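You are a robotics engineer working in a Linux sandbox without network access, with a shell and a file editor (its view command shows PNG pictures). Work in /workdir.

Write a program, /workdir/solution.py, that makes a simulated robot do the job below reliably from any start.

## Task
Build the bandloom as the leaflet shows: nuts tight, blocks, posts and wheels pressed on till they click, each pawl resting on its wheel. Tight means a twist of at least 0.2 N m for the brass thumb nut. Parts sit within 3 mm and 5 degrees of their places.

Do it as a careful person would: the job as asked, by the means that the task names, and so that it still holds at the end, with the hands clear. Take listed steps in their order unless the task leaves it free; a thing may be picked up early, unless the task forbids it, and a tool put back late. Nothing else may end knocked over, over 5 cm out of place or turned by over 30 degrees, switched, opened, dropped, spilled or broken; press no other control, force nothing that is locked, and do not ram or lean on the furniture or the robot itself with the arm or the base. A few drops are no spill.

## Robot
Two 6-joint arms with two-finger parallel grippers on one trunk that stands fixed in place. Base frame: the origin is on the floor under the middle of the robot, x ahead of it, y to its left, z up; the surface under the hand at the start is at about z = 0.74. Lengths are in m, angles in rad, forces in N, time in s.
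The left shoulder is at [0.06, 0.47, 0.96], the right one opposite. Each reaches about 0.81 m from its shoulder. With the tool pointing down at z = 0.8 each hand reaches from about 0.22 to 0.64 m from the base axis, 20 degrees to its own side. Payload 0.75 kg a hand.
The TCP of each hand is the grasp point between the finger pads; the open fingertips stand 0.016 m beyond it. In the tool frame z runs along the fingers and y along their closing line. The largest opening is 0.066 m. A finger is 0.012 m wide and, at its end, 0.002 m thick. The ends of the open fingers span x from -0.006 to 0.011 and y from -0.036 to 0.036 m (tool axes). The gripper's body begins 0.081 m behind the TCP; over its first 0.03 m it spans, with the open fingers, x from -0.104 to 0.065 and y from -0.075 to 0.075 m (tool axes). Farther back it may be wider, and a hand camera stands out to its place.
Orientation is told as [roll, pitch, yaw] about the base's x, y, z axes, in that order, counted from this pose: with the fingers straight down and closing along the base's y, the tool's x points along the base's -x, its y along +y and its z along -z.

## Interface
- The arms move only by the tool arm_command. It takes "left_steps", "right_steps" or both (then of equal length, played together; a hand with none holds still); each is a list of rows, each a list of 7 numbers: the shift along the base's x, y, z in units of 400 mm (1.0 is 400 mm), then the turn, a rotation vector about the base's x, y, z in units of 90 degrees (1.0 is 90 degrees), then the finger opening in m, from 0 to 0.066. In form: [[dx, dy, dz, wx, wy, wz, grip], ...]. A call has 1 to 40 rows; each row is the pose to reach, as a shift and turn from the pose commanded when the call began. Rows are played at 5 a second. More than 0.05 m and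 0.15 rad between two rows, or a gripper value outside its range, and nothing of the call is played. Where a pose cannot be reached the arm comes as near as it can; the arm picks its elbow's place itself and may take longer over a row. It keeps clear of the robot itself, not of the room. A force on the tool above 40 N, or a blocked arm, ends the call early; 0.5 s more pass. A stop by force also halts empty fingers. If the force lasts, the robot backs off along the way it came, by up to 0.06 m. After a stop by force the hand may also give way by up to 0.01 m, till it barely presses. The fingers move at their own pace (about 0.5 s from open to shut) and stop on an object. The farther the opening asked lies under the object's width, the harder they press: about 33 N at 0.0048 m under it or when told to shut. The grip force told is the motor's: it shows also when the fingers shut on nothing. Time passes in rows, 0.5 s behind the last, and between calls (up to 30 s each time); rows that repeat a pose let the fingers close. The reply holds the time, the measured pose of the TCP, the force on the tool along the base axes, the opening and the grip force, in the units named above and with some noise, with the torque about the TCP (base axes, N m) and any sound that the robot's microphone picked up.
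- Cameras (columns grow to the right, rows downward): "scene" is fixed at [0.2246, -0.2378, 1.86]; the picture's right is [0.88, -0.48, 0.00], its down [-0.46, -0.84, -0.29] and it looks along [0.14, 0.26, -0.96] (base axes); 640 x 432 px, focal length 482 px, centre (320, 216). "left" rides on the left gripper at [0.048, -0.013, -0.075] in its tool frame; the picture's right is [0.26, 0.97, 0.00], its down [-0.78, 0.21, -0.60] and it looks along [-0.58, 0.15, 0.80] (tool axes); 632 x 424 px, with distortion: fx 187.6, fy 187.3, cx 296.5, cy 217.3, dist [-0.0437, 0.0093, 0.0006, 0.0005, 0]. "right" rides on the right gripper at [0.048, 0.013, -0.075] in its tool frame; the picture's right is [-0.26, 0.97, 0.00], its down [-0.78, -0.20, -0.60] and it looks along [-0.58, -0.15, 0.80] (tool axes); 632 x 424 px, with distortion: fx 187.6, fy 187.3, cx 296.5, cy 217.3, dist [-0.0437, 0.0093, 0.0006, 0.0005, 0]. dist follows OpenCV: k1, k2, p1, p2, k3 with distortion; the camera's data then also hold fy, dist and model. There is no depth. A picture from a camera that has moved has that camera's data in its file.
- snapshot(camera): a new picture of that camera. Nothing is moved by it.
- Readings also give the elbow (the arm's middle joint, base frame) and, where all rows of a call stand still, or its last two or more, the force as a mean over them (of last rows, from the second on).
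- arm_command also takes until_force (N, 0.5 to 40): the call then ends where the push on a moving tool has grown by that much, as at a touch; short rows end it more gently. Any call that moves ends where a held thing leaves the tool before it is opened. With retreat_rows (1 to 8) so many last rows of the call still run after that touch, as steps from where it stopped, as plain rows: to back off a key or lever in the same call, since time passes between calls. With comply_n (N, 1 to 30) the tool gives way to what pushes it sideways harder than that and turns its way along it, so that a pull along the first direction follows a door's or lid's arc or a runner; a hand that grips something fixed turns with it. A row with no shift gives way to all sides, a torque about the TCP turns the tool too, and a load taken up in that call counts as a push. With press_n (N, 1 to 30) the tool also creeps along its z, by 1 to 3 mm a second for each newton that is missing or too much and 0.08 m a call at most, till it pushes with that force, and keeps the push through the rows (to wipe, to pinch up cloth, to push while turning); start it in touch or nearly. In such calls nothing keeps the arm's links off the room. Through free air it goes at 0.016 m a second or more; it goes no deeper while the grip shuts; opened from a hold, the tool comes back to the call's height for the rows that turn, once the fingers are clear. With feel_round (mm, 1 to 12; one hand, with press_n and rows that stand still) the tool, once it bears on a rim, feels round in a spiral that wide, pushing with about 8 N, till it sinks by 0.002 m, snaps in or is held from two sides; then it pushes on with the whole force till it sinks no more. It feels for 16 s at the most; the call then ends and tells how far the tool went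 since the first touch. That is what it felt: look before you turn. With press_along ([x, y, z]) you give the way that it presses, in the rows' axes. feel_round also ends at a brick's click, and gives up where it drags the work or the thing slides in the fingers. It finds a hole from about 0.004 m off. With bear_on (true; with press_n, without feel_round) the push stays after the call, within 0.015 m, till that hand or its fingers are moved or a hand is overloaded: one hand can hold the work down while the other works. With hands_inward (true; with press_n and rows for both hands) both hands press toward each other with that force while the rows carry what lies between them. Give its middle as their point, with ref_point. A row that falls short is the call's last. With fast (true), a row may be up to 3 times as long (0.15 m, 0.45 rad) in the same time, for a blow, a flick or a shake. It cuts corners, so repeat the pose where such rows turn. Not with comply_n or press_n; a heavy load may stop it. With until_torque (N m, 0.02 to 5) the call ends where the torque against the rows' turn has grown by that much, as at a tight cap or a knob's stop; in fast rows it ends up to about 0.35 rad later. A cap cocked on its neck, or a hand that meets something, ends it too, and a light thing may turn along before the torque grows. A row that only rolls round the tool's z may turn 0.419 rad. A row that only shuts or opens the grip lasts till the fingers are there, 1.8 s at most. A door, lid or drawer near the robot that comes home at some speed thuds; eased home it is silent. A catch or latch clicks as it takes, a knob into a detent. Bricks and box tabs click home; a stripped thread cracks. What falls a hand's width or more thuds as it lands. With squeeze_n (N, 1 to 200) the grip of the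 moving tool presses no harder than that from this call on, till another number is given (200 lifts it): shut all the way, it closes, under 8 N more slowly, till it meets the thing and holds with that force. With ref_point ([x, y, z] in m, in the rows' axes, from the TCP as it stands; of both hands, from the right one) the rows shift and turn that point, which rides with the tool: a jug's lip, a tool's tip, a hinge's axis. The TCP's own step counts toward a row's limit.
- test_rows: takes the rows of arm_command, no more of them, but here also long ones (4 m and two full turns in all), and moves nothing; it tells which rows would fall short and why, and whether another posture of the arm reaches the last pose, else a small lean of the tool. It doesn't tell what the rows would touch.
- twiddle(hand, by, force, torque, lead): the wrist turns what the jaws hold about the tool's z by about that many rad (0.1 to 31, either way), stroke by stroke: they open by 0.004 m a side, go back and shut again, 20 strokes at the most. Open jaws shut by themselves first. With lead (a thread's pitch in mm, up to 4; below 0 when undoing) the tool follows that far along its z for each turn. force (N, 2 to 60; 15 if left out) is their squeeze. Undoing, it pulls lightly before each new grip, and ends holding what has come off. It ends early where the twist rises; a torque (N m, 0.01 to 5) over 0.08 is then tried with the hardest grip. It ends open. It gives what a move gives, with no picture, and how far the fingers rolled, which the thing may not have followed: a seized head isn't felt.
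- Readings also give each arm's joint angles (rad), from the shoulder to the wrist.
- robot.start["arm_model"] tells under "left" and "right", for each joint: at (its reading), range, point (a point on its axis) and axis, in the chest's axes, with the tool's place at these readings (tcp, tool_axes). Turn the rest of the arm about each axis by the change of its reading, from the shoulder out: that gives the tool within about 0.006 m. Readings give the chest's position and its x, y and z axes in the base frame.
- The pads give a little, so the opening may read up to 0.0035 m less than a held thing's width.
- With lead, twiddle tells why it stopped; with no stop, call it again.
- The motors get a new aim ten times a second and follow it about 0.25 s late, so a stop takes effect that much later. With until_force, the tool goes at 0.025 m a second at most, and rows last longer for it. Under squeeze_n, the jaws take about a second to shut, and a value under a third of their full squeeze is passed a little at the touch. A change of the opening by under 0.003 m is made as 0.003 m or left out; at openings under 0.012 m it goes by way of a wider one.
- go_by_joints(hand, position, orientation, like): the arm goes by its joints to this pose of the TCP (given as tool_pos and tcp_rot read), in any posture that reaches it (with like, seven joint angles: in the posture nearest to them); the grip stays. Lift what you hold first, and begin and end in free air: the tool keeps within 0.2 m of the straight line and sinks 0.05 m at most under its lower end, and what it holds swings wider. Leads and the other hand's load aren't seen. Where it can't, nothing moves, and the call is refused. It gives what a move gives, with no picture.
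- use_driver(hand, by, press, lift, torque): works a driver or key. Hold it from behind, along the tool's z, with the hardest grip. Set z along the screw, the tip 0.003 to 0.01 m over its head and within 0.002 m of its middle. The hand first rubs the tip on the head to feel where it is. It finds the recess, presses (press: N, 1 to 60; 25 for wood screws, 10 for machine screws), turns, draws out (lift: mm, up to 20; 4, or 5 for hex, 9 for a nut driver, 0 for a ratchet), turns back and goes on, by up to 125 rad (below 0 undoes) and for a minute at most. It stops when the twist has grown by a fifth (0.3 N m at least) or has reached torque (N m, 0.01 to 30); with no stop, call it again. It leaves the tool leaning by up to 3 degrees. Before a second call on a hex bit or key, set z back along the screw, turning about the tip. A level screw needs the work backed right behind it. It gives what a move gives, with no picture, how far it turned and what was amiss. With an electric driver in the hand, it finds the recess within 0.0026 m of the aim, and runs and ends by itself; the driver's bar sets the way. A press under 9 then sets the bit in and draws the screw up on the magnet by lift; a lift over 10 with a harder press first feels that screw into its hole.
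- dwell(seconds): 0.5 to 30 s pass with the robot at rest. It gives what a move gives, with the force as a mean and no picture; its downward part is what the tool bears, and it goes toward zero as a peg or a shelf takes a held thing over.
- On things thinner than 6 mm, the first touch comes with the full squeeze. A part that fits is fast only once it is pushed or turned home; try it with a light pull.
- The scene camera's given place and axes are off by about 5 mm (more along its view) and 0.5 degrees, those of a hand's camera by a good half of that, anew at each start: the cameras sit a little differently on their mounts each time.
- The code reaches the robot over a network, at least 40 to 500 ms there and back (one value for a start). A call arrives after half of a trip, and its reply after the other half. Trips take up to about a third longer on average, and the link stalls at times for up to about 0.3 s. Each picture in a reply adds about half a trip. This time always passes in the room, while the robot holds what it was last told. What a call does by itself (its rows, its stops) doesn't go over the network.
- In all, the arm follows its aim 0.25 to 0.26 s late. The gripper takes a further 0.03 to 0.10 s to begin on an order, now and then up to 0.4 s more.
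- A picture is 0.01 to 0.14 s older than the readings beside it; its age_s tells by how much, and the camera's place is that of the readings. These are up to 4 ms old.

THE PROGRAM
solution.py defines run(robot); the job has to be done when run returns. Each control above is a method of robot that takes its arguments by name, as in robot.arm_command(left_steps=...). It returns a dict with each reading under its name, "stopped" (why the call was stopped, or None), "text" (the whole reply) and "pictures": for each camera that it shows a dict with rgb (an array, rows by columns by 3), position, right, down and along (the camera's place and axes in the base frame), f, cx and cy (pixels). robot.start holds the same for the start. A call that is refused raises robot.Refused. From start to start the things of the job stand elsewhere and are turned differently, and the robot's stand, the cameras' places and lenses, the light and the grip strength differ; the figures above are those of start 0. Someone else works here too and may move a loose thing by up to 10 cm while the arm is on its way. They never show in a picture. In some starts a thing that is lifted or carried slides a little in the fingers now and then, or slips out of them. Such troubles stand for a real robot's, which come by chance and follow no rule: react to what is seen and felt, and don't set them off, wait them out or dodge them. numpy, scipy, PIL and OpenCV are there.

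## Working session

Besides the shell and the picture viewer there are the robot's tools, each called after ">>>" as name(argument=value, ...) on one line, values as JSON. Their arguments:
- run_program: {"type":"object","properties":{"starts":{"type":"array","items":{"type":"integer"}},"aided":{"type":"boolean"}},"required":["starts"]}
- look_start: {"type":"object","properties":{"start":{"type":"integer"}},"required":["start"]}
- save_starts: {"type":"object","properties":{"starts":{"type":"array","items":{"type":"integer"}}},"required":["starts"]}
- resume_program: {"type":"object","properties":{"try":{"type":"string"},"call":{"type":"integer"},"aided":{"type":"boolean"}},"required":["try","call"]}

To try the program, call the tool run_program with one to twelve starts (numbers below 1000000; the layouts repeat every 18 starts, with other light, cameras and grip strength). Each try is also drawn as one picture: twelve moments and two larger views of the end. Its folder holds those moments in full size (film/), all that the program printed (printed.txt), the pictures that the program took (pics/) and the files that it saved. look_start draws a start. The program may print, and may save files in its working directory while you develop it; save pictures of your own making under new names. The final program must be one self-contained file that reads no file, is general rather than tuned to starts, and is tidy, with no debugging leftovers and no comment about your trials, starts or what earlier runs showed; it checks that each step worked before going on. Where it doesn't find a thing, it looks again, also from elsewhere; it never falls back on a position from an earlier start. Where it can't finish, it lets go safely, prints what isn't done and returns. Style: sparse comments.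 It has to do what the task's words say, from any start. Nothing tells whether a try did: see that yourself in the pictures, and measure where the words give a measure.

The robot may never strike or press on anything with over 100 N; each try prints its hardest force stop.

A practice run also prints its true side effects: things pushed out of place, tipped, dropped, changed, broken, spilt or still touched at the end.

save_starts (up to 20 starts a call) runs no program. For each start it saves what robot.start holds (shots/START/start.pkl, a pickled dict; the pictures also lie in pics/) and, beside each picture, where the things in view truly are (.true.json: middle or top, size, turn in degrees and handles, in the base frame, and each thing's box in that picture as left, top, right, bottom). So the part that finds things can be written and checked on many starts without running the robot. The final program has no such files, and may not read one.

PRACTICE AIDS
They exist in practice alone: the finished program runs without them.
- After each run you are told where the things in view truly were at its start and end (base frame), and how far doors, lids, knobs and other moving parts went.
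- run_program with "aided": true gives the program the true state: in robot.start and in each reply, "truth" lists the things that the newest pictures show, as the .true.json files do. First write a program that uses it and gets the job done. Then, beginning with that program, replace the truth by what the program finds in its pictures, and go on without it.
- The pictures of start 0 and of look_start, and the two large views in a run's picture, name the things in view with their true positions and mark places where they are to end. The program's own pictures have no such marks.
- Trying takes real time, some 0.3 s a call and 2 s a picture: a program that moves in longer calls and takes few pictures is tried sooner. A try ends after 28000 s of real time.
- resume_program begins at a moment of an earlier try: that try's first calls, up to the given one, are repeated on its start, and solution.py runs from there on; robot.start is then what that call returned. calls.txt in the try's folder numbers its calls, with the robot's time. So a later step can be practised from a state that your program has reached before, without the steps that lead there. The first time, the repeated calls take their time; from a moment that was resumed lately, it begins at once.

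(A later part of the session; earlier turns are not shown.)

```bash
cd /workdir; cat src/h_plan.py src/i_eyes.py
```

```text
# ---------------------------------------------------------------- planning grasps

TIP = np.array([3.9, 0, 15.8]) * MM
BITES = {0.002: 0.5, 0.005: 0.1, 0.009: 0.0}
SPARE, BACK = 0.005, 0.035
WEDGE = Shape().solid(np.concatenate([FINGERS[0].hulls[0] / MM + (0, y, 0) for y in (0, SPARE / MM)])).done()
WEDGE_EDGES = np.concatenate([np.linspace(a, b, 10) for a, b in (((9, 0, 16), (17, 5, -27)), ((-1, 0, 16), (-16, 4, -27)),
                                                                 ((9, 7, 16), (17, 25, -27)), ((-1, 7, 16), (-16, 23, -27)))]) * MM
PALM_POINTS = np.float32(np.r_[grid((-25, 28), (-75, -35, 35, 75), [-70]), grid((-118, -70), (-24, 24), [-88]), grid([67], (-25, 25), [-70])] * MM)
MEETINGS = [(np.array([0.37 + x, -0.07 + y, z]), expm(w)) for z in (0.87, 0.91, 0.95)
            for x, y, w in ((0, 0, (0, 0, 0)), (0, -0.04, (0.3, 0, 0)), (0, 0, (0, -0.4, 0)), (0, 0, (0, 0.4, 0)), (0, 0, (-0.3, 0, 0)),
                            (0, 0, (0, 0, 0.4)), (0, 0, (0, 0, -0.4)))]


class Goal:
    """Where a part belongs in the base's frame, and the way it goes in and how deep."""

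    def __init__(self, kind, T, depth, way=-EZ):
        self.kind, self.T, self.depth, self.way = kind, T, depth * MM, way
        self.thing, self.done, self.thread = None, False, 0.006 * (kind is NUT)
        self.play = 0.008 if kind is NUT else 0.0045

    def station(self, planner, base, room):
        way = base.T[:3, :3] @ self.way
        station = Station(planner, self.poses(base), room, -way * (self.depth + 0.006), way, {NUT: 100, BLOCK: 3, POST: 3}.get(self.kind, 0.6))
        station.cost[..., planner.widths < 0.02] += np.inf if self.kind is NUT else 0
        return station

    def poses(self, base):
        """The poses in which the part may be let go: a pawl raised, the bobbin half way down its spindle."""
        turns = turn(EZ, np.radians([45, 30, 60, 72])) if self.kind is PAWL else self.kind.same
        return base.T @ self.T @ at_mm(z=22 * (self.kind is BOBBIN)) @ turns


def goals():
    across, ends, sides = turn(EZ, PI / 2), (-1, 1), (1, -1)
    return [[Goal(PLAIN, at_mm(0, MID + 82) @ turn(EZ, PI), 21), Goal(EARED, at_mm(0, MID - 82), 21)],
            [Goal(NUT, at_mm(0, MID + 40 * s, 16.6), 11.2) for s in sides],
            [Goal(BRACE, at_mm(55 * e, MID, 30) @ across, 20) for e in ends],
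            [Goal(BEAM, at_mm(115 * e, MID, 51) @ UPRIGHT, 30) for e in ends],
            [Goal(BLOCK, at_mm(115 * e, MID + 82 * s, 74.8), 17.3) for s in sides for e in ends],
            [Goal(WHEEL, at_mm(115 * e, MID - 92.5, 51) @ UPRIGHT, 14.6, EY) for e in ends],
            [Goal(PAWL, at_mm(82 * e, MID - 96.5, 79.5) @ UPRIGHT @ turn(EY, PI * (e < 0)), 16.5, EY) for e in ends],
            [Goal(POST, at_mm(0, MID + 82 * s, 49.8), 11.7) for s in sides],
            [Goal(BOBBIN, at_mm(70, 95.6, 27.5), 24), Goal(HEDDLE, at_mm(0, MID, 99.2) @ across, 14)]]


@functools.cache
def grasps(kind):
    """Tool poses in the part's frame, one for each set that its symmetry makes alike, with their widths and costs."""
    rows, skin, tip = [], kind.shape.skin(0.003), TIP * (0.2 if kind is NUT else 0.8, 1, 1)
    for (p, axis, width), (bite, cost) in itertools.product(kind.pinches, BITES.items()):
        poses = (pose(swing(EY, axis), p) @ turn(EY, np.arange(24) * PI / 12)[:, None] @ HALF_TURN @ pose(p=bite * EZ - tip)).reshape(-1, 4, 4)
        lever = norm(np.cross(kind.centre - p, axis))
        for G in poses:
            P = apply(inv(G), skin)
            P[:, 1] = abs(P[:, 1])
            if PALM.distance(P[::4]).min() > 0.01 and FINGERS[0].distance(P - (width / 2 + 0.002) * EY).min() > 0.0008:
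                rows.append((G, width, cost + 150 * kind.mass * lever))
    G, widths, costs = map(np.array, zip(*rows))
    copies = np.unique((kind.same[:, None] @ G).reshape(-1, 16).round(4) + 0.0, axis=0, return_inverse=True)[1].reshape(-1, len(G))
    keep = np.sort(np.unique(copies.min(0), return_index=True)[1])
    return G[keep], widths[keep], costs[keep]


def tightness(gap):
    return np.where(gap > 0.001, 0.3 * (0.004 / np.clip(gap, 0.001, 0.01)) ** 2 - 0.048, np.inf)


def awkwardness(q):
    """A cost for joints near their limits."""
    room = slack(q)
    return np.where(room > 0.02, 0.03 / np.clip(room, 0.02, 0.3) - 0.1, np.inf)


class Station:
    """What each arm's grasps cost for a part at any of some poses; `entry` leads out of its place.

    The costs are first guessed, and raised by a check for collisions when a plan relies on them.
    """

    def __init__(self, planner, poses, room, entry, way=-EZ, strictness=0.4, skews=(0,)):
        self.planner, self.room, self.entry = planner, room, entry
        self.poses, skews = np.tile(poses, (len(skews), 1, 1)), np.repeat(skews, len(poses))
        self.tools = self.poses[:, None] @ planner.grasps @ (pose(p=TIP) @ turn(EX, skews) @ pose(p=-TIP))[:, None]
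        self.cost, self.checked = np.full((2,) + self.tools.shape[:2], np.inf), set()
        s, g = np.nonzero(self.tools[..., 2, 2] < -0.2)
        T = self.tools[s, g]
        tips = WEDGE_EDGES[::10] + planner.widths[g, None, None] / 2 * EY
        tips = apply(T, np.concatenate([tips, tips * (1, -1, 1)], 1))
        height = (tips[..., 2] - level_at(room.things, tips)).min(1)
        cost = np.where(height > 0.0005, 0.0003 / height.clip(0.0005, 0.003) - 0.1, np.inf) + strictness * angle(T[:, :3, 2], way) ** 2
        cost += 8 * abs(skews[s])
        for a, arm in enumerate(planner.arms):
            q = arm.joints(np.array([T, moved(T, entry), T @ shift(z=-BACK)]))
            self.cost[a, s, g] = cost + awkwardness(q).max(0) + np.where(abs(q - q[0]).max((0, 2)) < 1, 0, np.inf)

    def best(self, a, g):
        """The poses of the part and of the tool."""
        s = np.argmin(self.cost[a, :, g])
        return self.poses[s], self.tools[s, g]

    def confirm(self, a, g):
        s = np.argmin(self.cost[a, :, g])
        if (a, s, g) in self.checked:
            return True
        T, arm, width = self.tools[s, g], self.planner.arms[a], self.planner.widths[g]
        hand = hand_solids(T, width + 2 * SPARE)
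        gap = self.room.clearance(hand[1:] + hand_solids(moved(T, self.entry * 0.7), width)[1:], 0.01, False)
        bulk = [(PALM, T), (PALM, moved(T, self.entry * 1.4)), (PALM, T @ shift(z=-BACK)), (FOREARM, arm.frames(arm.joints(T))[1])]
        gap = min(gap, self.room.clearance(bulk, 0.015) - 0.005) if gap > 0 else gap
        self.cost[a, s, g] += tightness(gap)
        self.checked.add((a, s, g))
        return False


class Planner:
    """Finds chains of grasps that bring a part from one station to another, passing it from hand to hand on the way.

    If the part is held, that grasp is added as the last one. After failures, chance has a say in the choice.
    """

    def __init__(self, arms, kind, room, failures):
        self.arms, self.kind, self.room = arms, kind, room
        self.grasps, self.widths, self.own = grasps(kind)
        self.own = self.own + np.random.default_rng(failures).random(len(self.own)) * 0.3 * max(failures - 1, 0)
        self.holding = np.full((2, len(self.own) + 1), np.inf)
        for a, arm in enumerate(arms):
            if arm.held:
                self.grasps, self.widths, self.own = np.r_[self.grasps, [inv(arm.hold)]], np.r_[self.widths, arm.width], np.r_[self.own, 0]
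                self.holding[a, -1] = 0
        self.copies = kind.same[::1 + kind.round]
        facing = self.grasps[:, :3, 2] @ np.swapaxes((self.copies[:, None] @ self.grasps)[..., :3, 2], 1, 2)
        self.passes, self.which, self.meetings = np.float32(self.passing(facing).min(0)), {}, {}

    @staticmethod
    def passing(facing):
        """The least cost of a handover, from the cosine of the angle between the hands."""
        return np.where((facing < 0.7) & (facing > -0.9), 2 + 0.5 * (facing + 0.3) ** 2, np.inf)

    def check_fingers(self, g):
        """Raises the costs of handovers from this grasp by how near the fingers come."""
        T = np.float32(inv(self.grasps[g]) @ self.copies[:, None] @ self.grasps)
        cost = self.passing(T[..., 2, 2])
        s, h = np.nonzero(np.isfinite(cost) & (T[..., 2, 2] > -0.15))
        cost[s, h] += tightness(PALM.distance(apply(T[s, h], PALM_POINTS).reshape(-1, 3)).reshape(len(s), -1).min(1, initial=1) - 0.011)
        s, h = np.nonzero(cost < np.inf)
        P = np.float32(WEDGE_EDGES + self.widths[h, None, None] / 2 * EY)
        P = apply(T[s, h], np.concatenate([P, P * np.float32([1, -1, 1])], 1))
        P[..., 1] = abs(P[..., 1]) - self.widths[g] / 2
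        cost[s, h] += 2 * tightness(WEDGE.distance(P.reshape(-1, 3)).reshape(P.shape[:2]).min(1, initial=1) - 0.001)
        self.passes[g] = self.passes[:, g] = np.maximum(self.passes[g], cost.min(0))
        self.which[g] = cost.argmin(0)

    def meeting(self, a, g, h):
        """A pose of the part in which arm a can pass it on, and the other hand's pose in the part's frame; or None."""
        tools = [self.grasps[g], self.copies[self.which[g][h]] @ self.grasps[h]]
        solids = [s for G, i in zip(tools, (g, h)) for s in hand_solids(G, self.widths[i] + 2 * SPARE)]
        if PALM.distance(apply(inv(tools[0]) @ tools[1], PALM.skin(0.012))).min() < 0.012:
            return None
        up, left = -unit(tools[0][:3, 2] + tools[1][:3, 2]), unit(tools[1][:3, 2] - tools[0][:3, 2]) * self.arms[a].sign
        frame = inv(pose(np.array([np.cross(left, up), left, up]).T, self.kind.centre))
        for p, R in MEETINGS:
            T = pose(R, p) @ frame
            if (all(slack(self.arms[i].joints(T @ G @ shift(z=-d))) > 0.1 for i, G in zip((a, 1 - a), tools) for d in (0, BACK))
                    and self.room.clearance([(shape, T @ U) for shape, U in solids + [(self.kind.shape, np.eye(4))]], 0.03) >= 0.03):
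                return T, tools[1]
        return None

    def confirm(self, a, g, h):
        if g not in self.which:
            return self.check_fingers(g)
        if (a, g, h) not in self.meetings:
            self.meetings[a, g, h] = self.meeting(a, g, h)
        if not self.meetings[a, g, h]:
            self.passes[g, h] = np.inf
        return self.meetings[a, g, h]

    def chain(self, start, end, limit=12):
        """The cost and the (arm, grasp) links of the cheapest chain; without a start it begins with the grasp that holds."""
        for _ in range(3000):
            first, ahead = start.cost.min(1) if start else self.holding, [np.float32(end.cost.min(1) + self.own)]
            while len(ahead) < 4 and min(limit, (first + ahead).min()) > first.min() + ahead[0].min() + 2 * len(ahead):
                ahead.append((self.passes + ahead[-1][::-1, None]).min(2) + np.float32(self.own))
            total = first + ahead
            n, a, g = best_of(-total)
            if not total[n, a, g] < limit:
                break
            links = [(a, g)]
            for rest in ahead[:n][::-1]:
                links.append((1 - a, np.argmin(self.passes[g] + rest[1 - a])))
                a, g = links[-1]
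            if all([not start or start.confirm(*links[0]), end.confirm(a, g)]) and all(self.confirm(*p, q[1]) for p, q in zip(links, links[1:])):
                return total.min(), links
        return np.inf, []


# ---------------------------------------------------------------- moving about and looking

LEANS = [(0, 0, 0)] + [(t * np.cos(a), t * np.sin(a), 0) for t in (0.3, 0.6, 0.85) for a in np.arange(8) * PI / 4]
STANCES = (expm(LEANS)[:, None] @ ROUND[::2, :3, :3] @ DOWN).reshape(-1, 3, 3)
RESTING, HELD = (0.001, 0.001, 0.0004, 0.02, 0.02, 0.04), (0.0015, 0.0003, 0.0012, 0.02, 0.05, 0.02)
NEAR, FAR = np.array([0.24, -0.56]), np.array([0.77, 0.84])


class Mishap(Exception):
    """Something did not go as meant."""


class Eyes:
    """The arms with their cameras, and what is known of the table. The mat is the first of the things."""

    def __init__(self, robot):
        self.robot, self.arms = robot, [Arm(robot, 'left'), Arm(robot, 'right')]
        self.things, self.loom, self.still, self.scene = [], [], [], None
        self.rng, self.failures = np.random.default_rng(0), 0

    @property
    def base(self):
        return self.loom[0]

    @property
    def held(self):
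        return [arm.held for arm in self.arms if arm.held][:1]

    def other(self, arm):
        return self.arms[arm.sign > 0]

    def loose(self, kind=None):
        return [t for t in self.things if t.kind in ([kind] if kind else KINDS) and t not in self.loom and not t.in_hand]

    def room(self, *without, arm=None, floor=TABLE):
        return Room([t for t in self.things if t not in without and not t.in_hand], self.other(arm).solids() if arm else (), floor)

    def scenery(self):
        return self.things + [Thing(LIMBS[shape], T) for arm in self.arms for shape, T in [(RAIL, arm.tool())] + hand_solids(arm.tool(), arm.gap)[1:]]

    def check(self, arm):
        """After a move: notes where the held part is, and whether it is still there."""
        thing = arm.held
        if thing:
            thing.T = arm.tool() @ arm.hold
            if arm.gap < 0.6 * arm.width or 'left the tool' in str(arm.stopped):
                arm.held, arm.load, arm.stopped, thing.in_hand, thing.lost = None, 0.0, 'empty', False, True
                raise Mishap(f'the {thing.kind.name} slipped out')
        if arm.stopped:
            raise Mishap(f'the {arm.side} arm stopped: {arm.stopped}')

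    def travel(self, arm, T, grip=None, floor=TABLE):
        arm.bias, arm.gap = np.eye(4), arm.gap if grip is None else grip
        path = route(arm, arm.joints(T), self.room(arm=arm, floor=floor))
        if path is None:
            raise Mishap(f'no way for the {arm.side} arm')
        arm.glide(path, grip=grip)
        self.check(arm)
        if norm((arm.tool() - T)[:3, 3]) > 0.009 and norm(arm.force) < 12:
            log('say', 'ADRIFT', arm.side, mm(diff(arm.tool(), T)))  #dbg
            arm.aim, arm.adrift = arm.q + arm.lead(arm.q, 0), 1.0
            self.line(arm, T)

    def line(self, arm, T, speed=0.01, **how):
        arm.glide(list(arm.joints(between(arm.tool(), T, np.array([0.5, 1])))), speed, **how)
        self.check(arm)

    def settle(self, arm, T, tolerance=0.0008, tries=3):
        arm.settle(arm.joints(T), tolerance, tries)
        self.check(arm)

    def park(self, arm, floor=TABLE):
        T = pose(expm(-1.1 * arm.sign * EZ) @ DOWN, (0.18, 0.23 * arm.sign, 1.0))
        if not arm.held and norm(arm.tool()[:3, 3] - T[:3, 3]) > 0.03:
            self.travel(arm, T, floor=floor)
        if not arm.held and arm.adrift:
            arm.go_by_joints(arm.joints(T))

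    def overview(self):
        """A picture from the scene camera."""
        view = View(self.robot.snapshot(camera='scene')['pictures']['scene'])
        view.T = self.scene.T if self.scene else view.T
        view.cover([solid for arm in self.arms for solid in arm.solids()])
        return view

    def tour(self, arm, spots, count, height, seen=None, variety=0.3):
        """Pictures of the spots from so many places, with the hand above the height; `seen` adds up how well each was shown."""
        seen, views = np.zeros(len(spots)) if seen is None else seen, []
        hand = np.concatenate([apply(T, shape.corners) for shape, T in hand_solids(np.eye(4), WIDEST)])
        R, own = STANCES[self.rng.integers(len(STANCES), size=4000)], spots[np.argsort(-arm.sign * spots[:, 1])[:len(spots) * 3 // 5 + 1]]
        xy = own[self.rng.integers(len(own), size=len(R)), :2] + self.rng.normal(0, 0.04, (len(R), 2))
        T = pose(R, np.c_[xy, height + 0.02 - (R[:, 2] @ hand.T).min(1) + self.rng.exponential(0.03, len(R)) * (height < 0.82)])
        T = T[(slack(arm.joints(T)) > 0.08) & (T[:, 0, 3] > 0.24)][:1200]
        lens = copy.copy(arm.lens)
        lens.T = arm.eye()
        lens.cover(hand_solids(np.eye(4), WIDEST)[1:])
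        X = apply(np.float32(inv(T @ arm.eye())), np.float32(spots))
        uv, far = lens.lens(X), np.linalg.norm(X, axis=2)
        shown = ((uv > 12) & (uv < lens.size - 12)).all(-1) & ~lens.covered.ravel()[lens.cells(uv)] & (X[..., 2] > 0.4 * far)
        worth = shown * ((T @ arm.eye())[:, 2:3, 3] - MAT) / far * (0.2 / far.clip(0.12)) ** 2 * min(1, len(spots) / 100 + 0.2)
        room, q, novelty = self.room(arm=arm), arm.joints(T), np.full(len(T), 1.5)
        self.park(self.other(arm))
        while len(views) < count and novelty.any():
            i = np.argmax((1 - np.exp(-worth)) @ np.exp(-seen) * novelty ** variety + 1e-9 * novelty)
            novelty[i] = 0
            if room.clearance(hand_solids(T[i], WIDEST), 0.025) >= 0.025:
                self.travel(arm, T[i], WIDEST, height)
                views.append(arm.snapshot())
                seen += worth[i] * views[-1].open_to(spots, [t.solid for t in self.loom])
                novelty = np.minimum(novelty, np.linalg.norm((q - q[i]) * (1, 1, 1, 1, 1.3, 0.5), axis=1))
        self.park(arm, height)
        return views

    def survey(self):
        """Finds the mat and the base, calibrates the arms by them, and finds the parts."""
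        for arm in self.arms:
            arm.go_by_joints(arm.joints(pose(expm(-1.1 * arm.sign * EZ) @ DOWN, (0.18, 0.23 * arm.sign, 1.0))))
        scene = self.scene = self.overview()
        mat = find_slab(scene, SHEET, TABLE, (0.5, 0.1), (0.12, 0.22), (-0.24, 0.24), (-1.5, 0, -1.5), 0.18)
        plate = find_slab(scene, PLATE, MAT, mat.T[:2, 3], (0.1, 0.16), (0, PI), (0, 4, 0))
        self.things = [mat, find_slab(scene, LEAFLET, TABLE, mat.T[:2, 3] + (0.31, 0), (0.06, 0.17), (-0.33, 0.33), (-3, 0, 0.5))]
        spots = apply(mat.T, grid(np.arange(-0.17, 0.18, 0.04), np.arange(-0.43, 0.46, 0.04), [0.005]))
        seen, views = np.zeros(len(spots)), []
        for arm in self.arms:
            own = self.tour(arm, spots, 6, 0.86, seen, 1)
            fit_mount(arm, own)
            align_roughly(arm, [arm.locate(v) for v in own], scene, mat, plate)
            views += own
        for sigmas in ((9, 8, 7, 6, 5, 4), (4, 3, 3, 2, 2, 1.5)):
            calibrate(self.arms, [v.arm.locate(v) for v in views], scene, [mat, plate], [plate], sigmas)
        self.loom = [max((Thing(BASE, T) for T in plate.T @ HALF_TURN), key=lambda base: rate(base, views, []))]
        self.things += self.loom + [Thing(kind, mat.T @ T) for kind, T in FITTINGS]
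        spots = apply(mat.T, grid(np.arange(-0.21, 0.24, 0.04), np.arange(-0.53, 0.66, 0.04), [0.005]))
        spots = spots[level_at(self.things, spots) < MAT + 0.005]
        seen = np.zeros(len(spots))
        views += self.tour(self.arms[1], spots[spots[:, 1] < mat.T[1, 3] + 0.1], 8, 0.835)
        views += self.tour(self.arms[0], spots[spots[:, 1] > mat.T[1, 3] - 0.1], 5, 0.86)
        for sigmas in ((3, 2, 2, 1.5, 1.2, 1), (3, 2.5, 2, 1.5, 1.5, 1.2)):
            calibrate(self.arms, views, scene, [mat, self.base] + [t for t in self.loose() if t.fit > 0.52], self.things, sigmas)
            for thing, (_, T) in zip(self.things[3:], FITTINGS):
                thing.T = mat.T @ T
            self.things = [t for t in self.things if t.merit > 0.05]
            for thing in self.loose():
                refine(thing, best_views(views + [scene], thing, self.things, 6)[0], self.things)
            find(KINDS[1:], views + [scene], self.things, NEAR, FAR)
        for thing in self.loose():
            thing.lost = thing.merit < 0.04
        self.still = self.loose()
        log('survey', self, views)  #dbg

    def find_loom(self, view, reach):
        """Seeks the loom within the reach of where it was, and moves it if it fits clearly better elsewhere."""
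        def fitted(motion):
            loom = [Thing(t.kind, motion @ t.T) for t in self.loom]
            count, fit = adjust([(view, t) for t in loom[:3]], [loom], spread(FLAT), (4, 3, 2, 2, 1.5, 1.2), others + loom)[2].T
            return count @ fit / (count.sum() + 20), loom

        centre, others = pose(p=self.base.T[:3, 3]), [t for t in self.scenery() if t not in self.loom]
        step = 0.012 if hasattr(view, 'arm') else reach
        motions = (pose(p=box_of(reach, step))[:, None] @ centre @ turn(EZ, np.arange(-7, 8) * reach) @ inv(centre)).reshape(-1, 4, 4)
        shifts = box_of(step / 2, 0.003)
        i, j = best_of(sum(edge_scores(view, t.shape, motions @ t.T, shifts, 3, 80) for t in self.loom[:3]))
        (kept, near), (fit, far) = fitted(np.eye(4)), fitted(moved(motions[i], shifts[j]))
        loom = far if fit > kept + 0.05 else near
        log('say', '  loom fit %.2f %.2f' % (kept, fit), mm(diff(loom[0].T, self.base.T)))  #dbg
        if hasattr(view, 'arm') or abs(loom[0].T - self.base.T)[:2].max(0) @ (0.15, 0, 0, 1) > 0.004:
            for thing, found in zip(self.loom, loom):
                thing.T = found.T

    def align(self, views, *free):
        """Fits the views, the loom and the free things to one another, and notes the things that aren't where they were.

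        Returns how well the loom fits.
        """
        marks = [t for t in self.things if t.kind in (SHEET, BASE) or t in free or t.kind in KINDS and not t.in_hand and not t.lost
                 and min(norm(t.centre - v.T[:3, 3]) for v in views) < 0.12 + t.shape.radius]
        prior = spread(*[(0.0015, 0.006)] * len(views), (0.001, 0.001, 0.0002, 0.001, 0.001, 0.005), *[RESTING] * len(free))
        fits = adjust([(v, t) for t in marks for v in views], [[v] for v in views] + [self.loom] + [[t] for t in free], prior,
                      (3, 2.5, 2, 1.5, 1.2, 1), self.scenery())[2].reshape(len(marks), len(views), 2)
        for thing, (count, fit) in zip(marks, np.swapaxes(fits, 1, 2)):
            thing.fit = count @ fit / (count.sum() + 8)
            thing.lost = thing.kind in KINDS[1:] and thing not in self.loom and count.sum() > 30 and thing.fit < 0.2
        log('look', self, views[-1], marks)  #dbg
        count, fit = fits[[t in self.loom[:3] for t in marks]].reshape(-1, 2).T
        log('say', '  loom %d %.2f' % (count.sum(), count @ fit / (count.sum() + 1)))  #dbg
        return (count @ fit + 30) / (count.sum() + 30)

    def look(self, arm, *free):
        """Takes a picture with the hand, and corrects by it where the hand is, the free things, and the part in the hand."""
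        view = arm.snapshot()
        before, poses = view.T, [t.T for t in free]
        if self.align([view], *free) < 0.42:
            view.T = before
            for thing, T in zip(free, poses):
                thing.T = T
            self.find_loom(view, 0.024)
            self.align([view], *free)
        arm.bias = view.T @ inv(before) @ arm.bias
        if arm.held:
            self.look_in_hand(arm, view)
        return view

    def look_in_hand(self, arm, view):
        def fitted(T):
            trial = copy.copy(thing)
            trial.T, R = T, tool[:3, :3]
            motion = np.block([[R, np.cross(R.T, trial.centre - apply(tool, TIP)).T], [0 * R, R]])
            adjust([(view, trial)], [[trial]], motion @ spread(HELD) @ motion.T, (6, 5, 4, 3, 2, 1.5, 1.2, 1), scenery)
            return rate(trial, [view], scenery), trial.T

        thing, tool = arm.held, arm.tool()
        scenery = [t for t in self.scenery() if t is not thing]
        thing.fit, thing.T = fitted(tool @ arm.hold)
        if thing.fit < 0.55:
            poses = tool @ pose(expm(grid((0, -0.2, 0.2), np.arange(-0.64, 0.65, 0.08), [0])), TIP) @ pose(p=-TIP) @ arm.hold
            shifts = grid(np.arange(-5, 6), [0], np.arange(-5, 6)) * 0.0025 @ tool[:3, :3].T
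            scores = edge_scores(view, thing.shape, poses, shifts, 3, 80)
            fit, T = max((fitted(moved(poses[i], shifts[np.argmax(scores[i])])) for i in np.argsort(-scores.max(1))[:5]), key=lambda x: x[0])
            thing.fit, thing.T = (fit, T) if fit > thing.fit + 0.08 else (thing.fit, thing.T)
        log('hold', self, view, diff(inv(tool) @ thing.T, arm.hold), thing.fit)  #dbg
        arm.hold = inv(tool) @ thing.T

    def lacking(self):
        return [kind for kind in KINDS if sum(t.kind is kind for t in self.things) < kind.count]

    def search(self, kinds, centre, reach, count, doubt):
        """Looks about the centre from several places, for parts of these kinds that are lacking."""
        lo, hi = np.maximum(centre[:2] - reach, NEAR), np.minimum(centre[:2] + reach, FAR)
        spots = grid(*[np.linspace(a, b, int((b - a) / 0.04) + 2) for a, b in zip(lo, hi)], [MAT + 0.005])
        height, views = MAT + (0.1 if PLAIN in kinds or EARED in kinds else 0.05 if reach < 0.2 else 0.08), []
        for arm in self.arms:
            own = spots[(spots[:, 1] - 0.03) * arm.sign > -0.08] if reach > 0.05 else spots[:99 * bool((centre[1] - 0.03) * arm.sign > 0)]
            views += self.tour(arm, own, int(np.ceil(count * len(own) / len(spots))), height) if len(own) else []
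        for view in views:
            self.align([view])
        find(kinds, views + [self.overview()], self.things, lo - 0.05, hi + 0.05, doubt)
        log('say', 'search', [k.name for k in kinds], centre, reach, [(t.centre, round(t.merit, 2)) for t in self.things[-1:] if t.kind in kinds])  #dbg

    def take_stock(self):
        """With both hands out of the way, sees what has moved since the last time, and finds whatever is lost."""
        for arm in self.arms:
            self.park(arm)
        old, self.scene = self.scene, self.overview()
        self.find_loom(self.scene, 0.04)
        change = (tones(cv2.blur(self.scene.rgb, (2, 2))) - tones(cv2.blur(old.rgb, (2, 2)))) / np.float32([0.14, 0.1, 0.35])
        for thing in self.loose():
            P = apply(thing.T, thing.shape.skin(0.004))
            P = P[self.scene.open_to(P, in_front(old, thing, self.things)) & old.open_to(P)]
            if len(P) and thing in self.still and np.mean(abs(sample(change, old.project(P))).max(1) > 1) > 0.45:
                thing.lost = True
        for thing in [t for t in self.loose() if t.lost]:
            log('say', 'lost', thing.kind.name, thing.centre)  #dbg
            self.things.remove(thing)
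            missing = sum(t.kind is thing.kind for t in self.things)
            for reach, count, doubt in ((0.03, 3, 0), (0.12, 5, 0.1)):
                if sum(t.kind is thing.kind for t in self.things) == missing:
                    self.search([thing.kind], thing.centre, reach + thing.shape.radius / 2, count, doubt)
        self.still = self.loose()
```

```bash
cd /workdir; cat src/j_hands.py src/d_arm.py src/g_room.py
```

```text
# ---------------------------------------------------------------- taking, passing and putting down

class Hands(Eyes):
    def reach(self, arm, thing, G):
        """From just behind it, goes to the pose G in the thing's frame."""
        self.line(arm, thing.T @ G @ shift(z=-0.012))
        self.line(arm, thing.T @ G, 0.005)
        self.settle(arm, thing.T @ G, 0.001)

    def close(self, arm, thing, G, width):
        tip = pose(p=TIP)
        miss = diff(inv(thing.T @ G @ tip) @ arm.tool() @ tip, np.eye(4))
        axis = max((sign * axis for _, axis, _ in thing.kind.pinches for sign in (1, -1)), key=lambda axis: axis @ G[:3, 1])
        G = G @ tip if thing.kind.round else pose(swing(G[:3, 1], axis) @ G[:3, :3], apply(G, TIP))
        arm.set_grip(0)
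        log('say', '  close', arm.side, thing.kind.name, 'miss', mm(miss), 'gap', mm([arm.gap, width]), arm.squeeze)  #dbg
        if abs(arm.gap - width) > 0.003:
            self.back_off(arm, width)
            thing.lost = not thing.in_hand
            raise Mishap(f'the fingers missed the {thing.kind.name}')
        arm.held, arm.hold, arm.width = thing, tip @ inv(G @ nudged(np.eye(4), miss * (1, 0, 1, 0, 1, 0))), arm.gap
        arm.load, thing.in_hand = thing.kind.mass, True
        self.still = [t for t in self.still if t is not thing]

    def back_off(self, arm, width):
        arm.set_grip(width + 2 * SPARE)
        self.line(arm, arm.tool() @ shift(z=-BACK))

    def let_go(self, arm):
        arm.held.in_hand = self.other(arm).held is arm.held
        arm.held, arm.load = None, 0.0
        self.back_off(arm, arm.width)

    def pick(self, arm, thing, G, width):
        self.park(self.other(arm))
        far = [T for T in thing.T @ G @ pose(p=np.outer((0.085, 0.07, 0.055), -EZ)) if slack(arm.joints(T)) > 0.03][:1]
        for T in far + [None]:
            if T is not None or not far:
                self.travel(arm, thing.T @ G @ shift(z=-BACK) if T is None else T, width + 2 * SPARE)
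            else:
                self.line(arm, thing.T @ G @ shift(z=-BACK), 0.02)
            before = thing.T
            self.look(arm, thing)
            log('say', '  seen', mm(diff(thing.T, before)), 'fit %.2f' % thing.fit)  #dbg
            if thing.lost or thing.fit < 0.38 and thing in self.still:
                thing.lost = True
                raise Mishap(f'the {thing.kind.name} is not where it was')
        self.reach(arm, thing, G)
        self.close(arm, thing, G, width)
        self.line(arm, moved(arm.tool(), 0.03 * EZ), 0.006)
        self.look(arm)

    def hand_over(self, giver, T, G, width):
        """Holds the part out at T for the other hand, which takes it at G in the part's frame."""
        taker, thing = self.other(giver), giver.held
        self.travel(giver, T @ inv(giver.hold))
        self.look_in_hand(giver, giver.snapshot())
        self.travel(taker, thing.T @ G @ shift(z=-BACK), width + 2 * SPARE)
        self.look_across(taker, thing)
        self.reach(taker, thing, G)
        self.close(taker, thing, G, width)
        self.let_go(giver)
        self.check(taker)
        self.park(giver)
        self.look_in_hand(taker, taker.snapshot())

    def look_across(self, arm, thing):
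        """Corrects where the hand is by the part that the other hand holds."""
        view, scenery = arm.snapshot(), self.scenery()
        before = view.T
        adjust([(view, thing)], [[view], [thing]], spread((0.0015, 0.006), (0.0003, 0.015)), (5, 4, 3, 2.5, 2, 1.5, 1.2, 1), scenery)
        arm.bias = view.T @ inv(before) @ arm.bias
        log('look', self, view, [thing])  #dbg
        log('say', '  across fit %.2f' % rate(thing, [view], scenery))  #dbg

    def fetch(self, things, destination):
        """Brings one of the things into a hand that can take it to a station. Returns the arm and the part's pose there."""
        kind = things[0].kind
        for _ in range(6):
            planner = Planner(self.arms, kind, self.room(), self.failures)
            end, cost, links = destination(planner), 12, []
            holder = next((arm for arm in self.arms if arm.held), None)
            for thing in [None] if holder else things:
                skews = (0,) if kind.round or kind.mass > 0.03 else (0, -0.15, 0.15, -0.3, 0.3)
                start = thing and Station(planner, thing.T @ kind.same, self.room(thing), 0.03 * EZ, skews=skews)
                option = planner.chain(start, end, cost)
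                if option[1]:
                    (cost, links), chosen = option, (thing, start)
            log('say', 'plan', kind.name, '%.1f' % cost, ['LR'[a] + '%.0f' % (planner.widths[g] / MM) for a, g in links])  #dbg
            if not links:
                raise Mishap(f'no way to move the {kind.name}')
            (a, g), (thing, start) = links[0], chosen
            if not holder:
                self.pick(self.arms[a], thing, inv(thing.T) @ start.best(a, g)[1], planner.widths[g])
            elif len(links) > 1:
                self.hand_over(holder, *planner.meetings[a, g, links[1][1]], planner.widths[links[1][1]])
            else:
                return holder, end.best(a, g)[0]
            log('checkpoint', self, 'holding ' + kind.name)  #dbg
        raise Mishap(f'the {kind.name} does not come to lie right in the hand')

    def put_aside(self, thing, taken=()):
        """Lays the thing on a free spot nearby; `taken` are solids to keep away from as well."""
        kind, room = thing.kind, Room([t for t in self.things if t is not thing], taken)
        spots = grid(np.arange(self.things[0].T[0, 3] - 0.15, 0.62, 0.015), np.arange(-0.55, 0.75, 0.015))
        free = np.array([(np.linalg.norm(room.middles[:, :2] - p, axis=1) - room.radii).min() for p in spots]) - kind.shape.radius
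        levels = level_at(self.things, spots[:, None] + ROUND[::3, :2, 0] * (kind.shape.radius + 0.015))
        reach = np.min([np.linalg.norm(spots - arm.shoulder[:2], axis=1) for arm in self.arms], 0)
        cost = np.linalg.norm(spots - thing.centre[:2], axis=1) + 10 * (0.04 - free).clip(0) + 3 * (reach - 0.5).clip(0) + 9 * (np.ptp(levels, axis=1) > 0.002)
        i, yaws = np.argmin(cost), np.arange(1 if kind.round else 12) * PI / 6
        poses = np.concatenate([kind.resting(up, yaws, np.tile(spots[i], (len(yaws), 1)), levels[i, 0]) for up in kind.ups[:1]])
        poses = (poses[:, None] @ kind.same).reshape(-1, 4, 4)
        arm, T = self.fetch([thing], lambda planner: Station(planner, poses, self.room(thing), 0.02 * EZ))
        self.travel(arm, moved(T, 0.025 * EZ) @ inv(arm.hold))
        self.look(arm)
        self.line(arm, T @ inv(arm.hold), 0.005, push=-3 * EZ)
        self.let_go(arm)
        thing.T = rested(kind, thing.T, self.things)
        self.look(arm, thing)


# ---------------------------------------------------------------- arms

LOW = np.array([-2.2, -1.7, 0.55, -2.3, 0.25, -3.0])
HIGH = np.array([2.2, 1.15, 2.8, 2.3, 2.1, 3.0])
SOFTNESS = np.array([2.7, 2.65, 2.75, 7.0, 7.5, 20.0]) * 1e-3
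DOWN = np.diag([-1.0, 1.0, -1.0])
ELBOW, FORE, HAND = np.array([0.06, 0, 0.3]), 0.3, 0.2

# What is calibrated: joint offsets, the arm's foot, the camera's mount, and flex under weight.
SPREAD = np.array([25, 12, 8, 50, 28, 45, 3, 3, 3, 6, 8, 4, 0.6, 0.6, 0.6, 1.5, 2, 1.5, 0, 1, 2.5, 2, 2, 0]) * 1e-3 + 1e-7


def links(q):
    """Poses of the upper arm, the forearm, the wrist and the tool, seen from the shoulder."""
    upper = turn(EZ, q[..., 0]) @ turn(EY, q[..., 1])
    fore = upper @ pose(p=ELBOW) @ turn(EY, q[..., 2])
    wrist = fore @ shift(z=FORE) @ turn(EZ, q[..., 3])
    return upper, fore, wrist, wrist @ turn(EY, q[..., 4]) @ turn(EZ, q[..., 5]) @ shift(z=HAND)


def jacobian(q):
    upper, fore, wrist, tool = (T[..., :3, :] for T in links(q))
    axes = np.stack([upper[..., 1] * 0 + EZ, upper[..., 1], fore[..., 1], fore[..., 2], wrist[..., 1], tool[..., 2]], -2)
    points = np.stack([T[..., 3] for T in (upper, upper, fore, wrist, wrist, wrist)], -2)
    return np.swapaxes(np.concatenate([np.cross(axes, tool[..., None, :, 3] - points), axes], -1), -1, -2)


def weight_torques(q, load=0.0):
    a, b = q[..., 1], q[..., 1] + q[..., 2]
    c4, s4, c5, s5 = np.cos(q[..., 3]), np.sin(q[..., 3]), np.cos(q[..., 4]), np.sin(q[..., 4])
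    hand = 0.7 + 2 * load
    elbow = (3.7 + 3 * load) * np.sin(b) + hand * (np.sin(b) * c5 + np.cos(b) * s5 * c4)
    shoulder = elbow + (21.2 + 10 * load) * (0.06 * np.cos(a) + 0.3 * np.sin(a))
    return np.stack([0 * a, shoulder, elbow, -hand * np.sin(b) * s5 * s4, hand * (np.sin(b) * c5 * c4 + np.cos(b) * s5), 0 * a], -1)


def joints_for(T):
    """The joint angles for tool poses seen from the shoulder; out of reach, the elbow is straight."""
    w = T[..., :3, 3] - HAND * T[..., :3, 2]
    upper, lean = norm(ELBOW), np.arctan2(ELBOW[0], ELBOW[2])
    bend = np.arccos(np.clip(((w * w).sum(-1) - upper ** 2 - FORE ** 2) / (2 * upper * FORE), -1, 1))
    q1 = np.arctan2(w[..., 1], w[..., 0])
    q2 = np.arctan2(np.hypot(w[..., 0], w[..., 1]), w[..., 2]) - np.arctan2(FORE * np.sin(bend), upper + FORE * np.cos(bend)) - lean
    c1, s1, c, s = (f(a)[..., None] for a in (q1, q2 + bend + lean) for f in (np.cos, np.sin))
    out = c1 * T[..., 0, :3] + s1 * T[..., 1, :3]
    x, y, z = c * out - s * T[..., 2, :3], c1 * T[..., 1, :3] - s1 * T[..., 0, :3], s * out + c * T[..., 2, :3]
    return np.stack([q1, q2, bend + lean, np.arctan2(y[..., 2], x[..., 2]), np.arccos(np.clip(z[..., 2], -1, 1)),
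                     np.arctan2(z[..., 1], -z[..., 0])], -1)


def slack(q):
    """How far the joints are from their nearest limit."""
    return np.minimum(q - LOW, HIGH - q).min(-1)


class Arm:
    """One arm. q holds its joint readings, aim the joint angles that it is told to keep."""

    def __init__(self, robot, side):
        self.robot, self.side, self.sign = robot, side, 1 if side == 'left' else -1
        self.senses = np.array([-self.sign, 1, 1, -self.sign, 1, -self.sign])
        model = robot.start['arm_model'][side]
        self.shoulder = np.array(robot.start['chest position']) + model['point'][1]
        self.errors, self.usual = np.zeros((2, len(SPREAD)))
        self.grip, self.bias = WIDEST, np.eye(4)
        self.held, self.hold, self.width, self.load = None, None, 0.0, 0.0
        self.edges, self.adrift, self.heard = np.zeros((2, 6)), 0.0, []
        self.read(robot.start)
        self.lens = View(robot.start['pictures'][side])
        self.mount = inv(links(self.q)[3]) @ moved(self.lens.T, -self.shoulder)
        self.aim = self.q + self.lead(self.q, 0)

    def read(self, reply):
        key = self.side + '_'
        q = np.delete(reply[key + 'joint angles'], 2) * self.senses
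        told = pose(Rotation.from_euler('xyz', reply[key + 'tcp_rot']).as_matrix() @ DOWN, reply[key + 'tool_pos'] - self.shoulder)
        weights = np.r_[[8.0] * 3, [1.0] * 3]
        A, b = np.r_[jacobian(q) * weights[:, None], np.eye(6)], np.r_[diff(told, links(q)[3]) * weights, np.zeros(6)]
        self.q = q + np.linalg.lstsq(A, b, rcond=None)[0]
        self.gap, self.squeeze = reply[key + 'finger_gap'], reply[key + 'grasp_force']
        self.force, self.torque = np.array(reply[key + 'contact_force']), np.array(reply[key + 'ft_torque'])
        self.stopped = reply['stopped']
        self.heard += re.findall('snap|click|pop', ' '.join(re.findall('heard:(.*)', reply['text'])))

    @property
    def snapped(self):
        return bool(self.heard) and self.heard[-1] != 'pop'

    def foot(self, errors):
        return self.bias @ pose(expm(errors[9:12]), self.shoulder + errors[6:9])

    def frames(self, q, errors=None):
        e = self.errors if errors is None else errors
        return [self.foot(e) @ T for T in links(q + e[:6] + e[18:] * weight_torques(q, self.load))]

    def tool(self, q=None):
        return self.frames(self.q if q is None else q)[3]

    def solids(self, q=None):
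        upper, fore, _, tool = self.frames(self.q if q is None else q)
        held = [(self.held.shape, tool @ self.hold)] if self.held else []
        return held + hand_solids(tool, self.gap) + [(FOREARM, fore), (UPPER_ARM, upper)]

    def eye(self, errors=None):
        """The camera's pose in the tool's frame."""
        return nudged(self.mount, (self.errors if errors is None else errors)[12:18])

    def camera(self, q, errors=None):
        return self.frames(q, errors)[3] @ self.eye(errors)

    def joints(self, T):
        q = joints_for(inv(self.foot(self.errors)) @ T) - self.errors[:6]
        return q - self.errors[18:] * weight_torques(q, self.load)

    def lead(self, q, way):
        """How far the aim has to lie from q against weight, and against friction when the joints move that way."""
        torque = weight_torques(q, self.load)
        friction = (np.array([5.2, 2.0, 7.3, 2.6, 1.4, 3.8]) + np.array([0, 1.35, 0, 0, 0, 0]) * abs(torque)) * 1e-3
        return -SOFTNESS * torque + way * friction + (self.edges[0] * (1 - way) + self.edges[1] * (1 + way)) / 2

    def pushing(self, q, force):
        """The aim with which the tool pushes so hard at q."""
        give = SOFTNESS * (jacobian(q)[:3].T @ force)
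        return q + self.lead(q, np.clip(give / 0.003, -1, 1)) + give

    def play(self, aims, grip=None, widest_turn=0.142, **how):
        """Sends the arm along the aims, one row each."""
        self.grip = self.grip if grip is None else float(np.clip(grip, 0, WIDEST))
        T = links(np.array([self.aim, *aims]))[3]
        steps = np.linalg.norm(diff(T[1:], T[:-1]).reshape(-1, 2, 3), axis=2) / (0.047, widest_turn)
        aims = np.concatenate([np.linspace(a, b, int(n) + 2)[1:] for a, b, n in zip([self.aim, *aims], aims, steps.max(1))])
        for i in range(0, len(aims), 40):
            part = aims[i:i + 40]
            rows = diff(links(part)[3], links(self.aim)[3]) / np.r_[[0.4] * 3, [PI / 2] * 3]
            reply = self.robot.arm_command(**{self.side + '_steps': np.c_[rows, np.full(len(rows), self.grip)].tolist()}, **how)
            self.read(reply)
            self.aim = part[-1]
            log('play', self.side, self.aim, self.q, reply)  #dbg
            if self.stopped:
                self.aim, self.adrift = self.q + self.lead(self.q, 0), 1.0
                return False
        return True

    def go_by_joints(self, q):
        """Also makes the aim known again after the robot has changed it by itself."""
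        aim = q + self.lead(q, 0)
        T = links(aim)[3]
        try:
            self.read(self.robot.go_by_joints(
                hand=self.side, position=(T[:3, 3] + self.shoulder).tolist(), like=np.insert(aim * self.senses, 2, 0).tolist(),
                orientation=Rotation.from_matrix(T[:3, :3] @ DOWN).as_euler('xyz').tolist()))
        except self.robot.Refused:
            return self.glide([q])
        self.aim, self.adrift = aim, 0.0
        return True

    def glide(self, path, speed=0.04, rest=True, push=np.zeros(3), **how):
        """Follows joint waypoints, at most `speed` a row, and stops with friction made good; push is a force to end with."""
        q, aims, way = self.q, [], np.zeros(6)
        for goal, speed in zip(path, np.broadcast_to(speed, len(path))):
            probe = links(q + np.linspace(0, 1, 9)[:, None] * (goal - q))[3]
            step = diff(probe[1:], probe[:-1]) * 8
            n = max(np.linalg.norm(step[:, :3], axis=1).max() / speed, np.linalg.norm(step[:, 3:], axis=1).max() / min(0.12, 8 * speed))
            way = np.clip((goal - q) / 0.0006, -1, 1)
            qs = q + np.linspace(0, 1, int(n) + 2)[1:, None] * (goal - q)
            aims += list(qs + self.lead(qs, way))
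            aims.append(aims[-1])
            q = goal
        if push.any():
            aims += list(np.linspace(aims[-1], self.pushing(q, push), int(norm(push) / 4) + 2)[1:])
        aims += [aims[-1]] * (1 + push.any())
        if rest:
            aims += list(np.linspace(aims[-1], q + self.lead(q, 0), int(norm(push) / 15) + 2)[1:])
        self.way = way
        log('glide', self.side, self.q, q, way, aims[-1], push, self.load)  #dbg
        return self.play(aims, **how)

    def settle(self, goal, tolerance=0.0008, tries=3):
        """Creeps to joint angles in free air, learning the joints' friction on the way."""
        for _ in range(tries):
            miss = diff(links(goal)[3], links(self.q)[3])
            if norm(miss[:3]) < tolerance and norm(miss[3:]) < 12 * tolerance:
                return True
            self.glide([goal], 0.004)
            self.learn(goal)
        return False

    def learn(self, goal):
        short = np.clip(goal - self.q, -0.01, 0.01)
        self.aim, self.adrift = self.aim - 0.7 * self.adrift * short, 0.5 * self.adrift
        self.edges = np.clip(self.edges + 0.2 * short * np.clip([0.2 - self.way, 0.2 + self.way], 0.2, 1) * abs(self.way), -0.006, 0.006)

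    def steer(self, miss):
        """Shifts all later aims against a miss of the tool, as far as it exceeds the usual scatter."""
        step = unit(miss) * np.clip(0.7 * (norm(miss) - 0.0007), 0, 0.002)
        self.aim = self.aim + np.linalg.solve(jacobian(self.q), np.r_[step, 0, 0, 0])
        self.adrift = max(self.adrift, min(1.0, 300 * norm(step)))

    def roll(self, to):
        """Turns the last joint alone."""
        rolls = np.linspace(self.aim[5], to, int(abs(to - self.aim[5]) / 0.38) + 2)
        return self.play([np.r_[self.aim[:5], x] for x in np.r_[rolls[1:], to]], widest_turn=0.41)

    def sweep(self, path, force, **how):
        """Follows close joint waypoints, one a row, with a steady push."""
        way = np.clip(np.gradient(path, axis=0) / 0.0002, -1, 1)
        aims = path + self.lead(path, way) + SOFTNESS * (force @ jacobian(path)[:, :3])
        return self.play([*aims[1:], aims[-1]], **how)

    def feel(self, way, force=8):
        """Lets the robot feel round for a hole."""
        self.read(self.robot.arm_command(**{self.side + '_steps': [[0] * 6 + [self.grip]] * 2}, press_n=force, press_along=way.tolist(), feel_round=4))
        self.aim, self.adrift = self.pushing(self.q, way * (0 if self.stopped else force)), 1.0
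        self.stopped = self.stopped if 'left the tool' in str(self.stopped) else None

    def set_grip(self, gap, **how):
        return self.play([self.aim] * 3, gap, **how)

    def snapshot(self):
        view = View(self.robot.snapshot(camera=self.side)['pictures'][self.side])
        view.arm, view.gap = self, self.gap
        view.q = self.q = joints_for(moved(view.T, -self.shoulder) @ inv(self.mount))
        return self.locate(view)

    def locate(self, view):
        view.T, view.covered = self.camera(view.q), np.zeros_like(view.covered)
        view.cover([(RAIL, self.tool(view.q))] + hand_solids(self.tool(view.q), view.gap)[1:])
        return view


# ---------------------------------------------------------------- room to move

TRUNK = Shape().block((0.0, 175), (-600, 600), (TABLE / MM, 830)).done()


@functools.cache
def tiles(shape):
    """The shape's surface points sorted into small patches: where each begins, its middle and its radius."""
    P = shape.skin(0.003 if shape.radius < 0.17 else 0.006 if shape.radius < 0.21 else 0.02).astype(np.float32)
    which = np.unique(np.floor(P / max(0.03, shape.radius / 5)), axis=0, return_inverse=True)[1].ravel()
    P, first = P[np.argsort(which)], np.cumsum(np.r_[0, np.bincount(which)])
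    lo, hi = np.minimum.reduceat(P, first[:-1]), np.maximum.reduceat(P, first[:-1])
    return P, first, (lo + hi) / 2, np.linalg.norm(hi - lo, axis=1) / 2


class Room:
    """The table, the things on it and any other solids, as obstacles; nothing is to go below the floor."""

    def __init__(self, things, solids=(), floor=TABLE):
        self.things, self.floor, self.patches = things, floor, []
        solids = [t.solid for t in things if t.kind is not SHEET] + list(solids) + [(TRUNK, np.eye(4))]
        for shape, T in solids:
            P, first = apply(np.float32(T), tiles(shape)[0]), tiles(shape)[1].tolist()
            self.patches += [P[i:j] for i, j in zip(first, first[1:])]
        self.middles = np.concatenate([apply(T, tiles(shape)[2]) for shape, T in solids])
        self.radii = np.concatenate([tiles(shape)[3] for shape, _ in solids])

    def clearance(self, solids, cap=0.02, ground=True):
        """The least distance of the (shape, pose) pairs from the obstacles, if it is under the cap."""
        for shape, T in solids:
            P = apply(T, shape.corners)
            if ground and P[:, 2].min() < self.floor + 0.03 + cap:
                cap = min(cap, (P[:, 2] - level_at(self.things, P).clip(self.floor)).min())
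            M = (self.middles - T[:3, 3]) @ T[:3, :3]
            near = np.flatnonzero(np.maximum(shape.lo - M, M - shape.hi).max(1) < self.radii + cap)
            near = near[shape.distance(M[near]) < self.radii[near] + cap] if len(near) > 4 else near
            if len(near) and cap > 0:
                cap = min(cap, float(shape.distance((np.concatenate([self.patches[i] for i in near]) - T[:3, 3]) @ T[:3, :3]).min()))
        return cap


def lowest(solids):
    return min(apply(T, shape.corners)[:, 2].min() for shape, T in solids)


def raised(arm, q, height):
    """Joint angles near q with the hand and what it holds at least so high."""
    T = arm.tool(q)
    rise = max(0.0, height - lowest(arm.solids(q)))
    inward = unit((arm.shoulder - T[:3, 3]) * (1, 1, 0))
    options = arm.joints(moved(T, rise * EZ + np.arange(12)[:, None] * 0.01 * inward))
    options = options[(slack(options) > 0) & (abs(options - q).max(1) < 1.2)]
    return options[0] if len(options) else q - 2.2 * rise * np.eye(6)[1]


def route(arm, goal, room):
    """Joint waypoints to the goal that keep clear of the room and carry nothing beyond the table's edge, or None."""
    def length(a, b):
        return abs(b - a) @ (0.6, 0.6, 0.5, 0.15, 0.25, 0.15)

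    def clear(a, b):
        for s in np.random.default_rng(0).permutation(np.linspace(0, 1, int(length(a, b) / 0.02) + 2)):
            q = a + s * (b - a)
            solids, here = arm.solids(q), arm.tool(q)[:3, 3]
            need = min([margin] + [c + 0.25 * norm(here - p) for c, p in ends])
            if room.clearance(solids[:-1], need) < need or (arm.held and here[0] < edge):
                return False
        return True

    def shortened(path):
        if len(path) < 3:
            return path
        i = next((i for i in range(len(path) - 1, 1, -1) if clear(path[0], path[i])), 1)
        return path[:1] + shortened(path[i:])

    ends = [(room.clearance(arm.solids(q)[:-1]), arm.tool(q)[:3, 3]) for q in (arm.q, goal)]
    if ends[1][0] < 0 or slack(goal) < 0:
        return None
    ends = [(min(c, 0.7 * c) - 0.001, p) for c, p in ends]
    edge = min([room.things[0].T[0, 3] - 0.19] + [p[0] - 0.04 for _, p in ends])
    for margin, height in itertools.product((0.015, 0.01), (0, 0.8, 0.84, 0.88, 0.92)):
        a, b = (raised(arm, q, height) for q in (arm.q, goal))
        path = [arm.q, a] + [raised(arm, a + (b - a) * s, height) for s in (0.33, 0.67) if height] + [b, goal]
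        if all(map(clear, path, path[1:])):
            return shortened(path)[1:]
    rng, trees = np.random.default_rng(1), ([[arm.q]], [[goal]])
    for attempt in range(1200):
        own, far = trees[attempt % 2], trees[1 - attempt % 2]
        path = own[int(len(own) * rng.random() ** 0.5)]
        T = arm.tool(path[-1])
        step = rng.normal(0, (0.03, 0.03, 0.02, 0.1, 0.1, 0.1)) + np.r_[rng.exponential(0.025) * EZ - rng.exponential(0.025) * T[:3, 2], 0, 0, 0]
        q = arm.joints(nudged(T, step * rng.random())) if rng.random() < 0.6 else path[-1] + (far[0][0] - path[-1]) * rng.exponential(0.25, 6)
        if slack(q) > 0 and length(q, path[-1]) < 0.6 and clear(path[-1], q):
            own.append(path + [q])
            link = min(far, key=lambda other: length(other[-1], q))
            if clear(q, link[-1]):
                return shortened((own[-1] + link[::-1])[::1 - 2 * (attempt % 2)])[1:]
    return None
```

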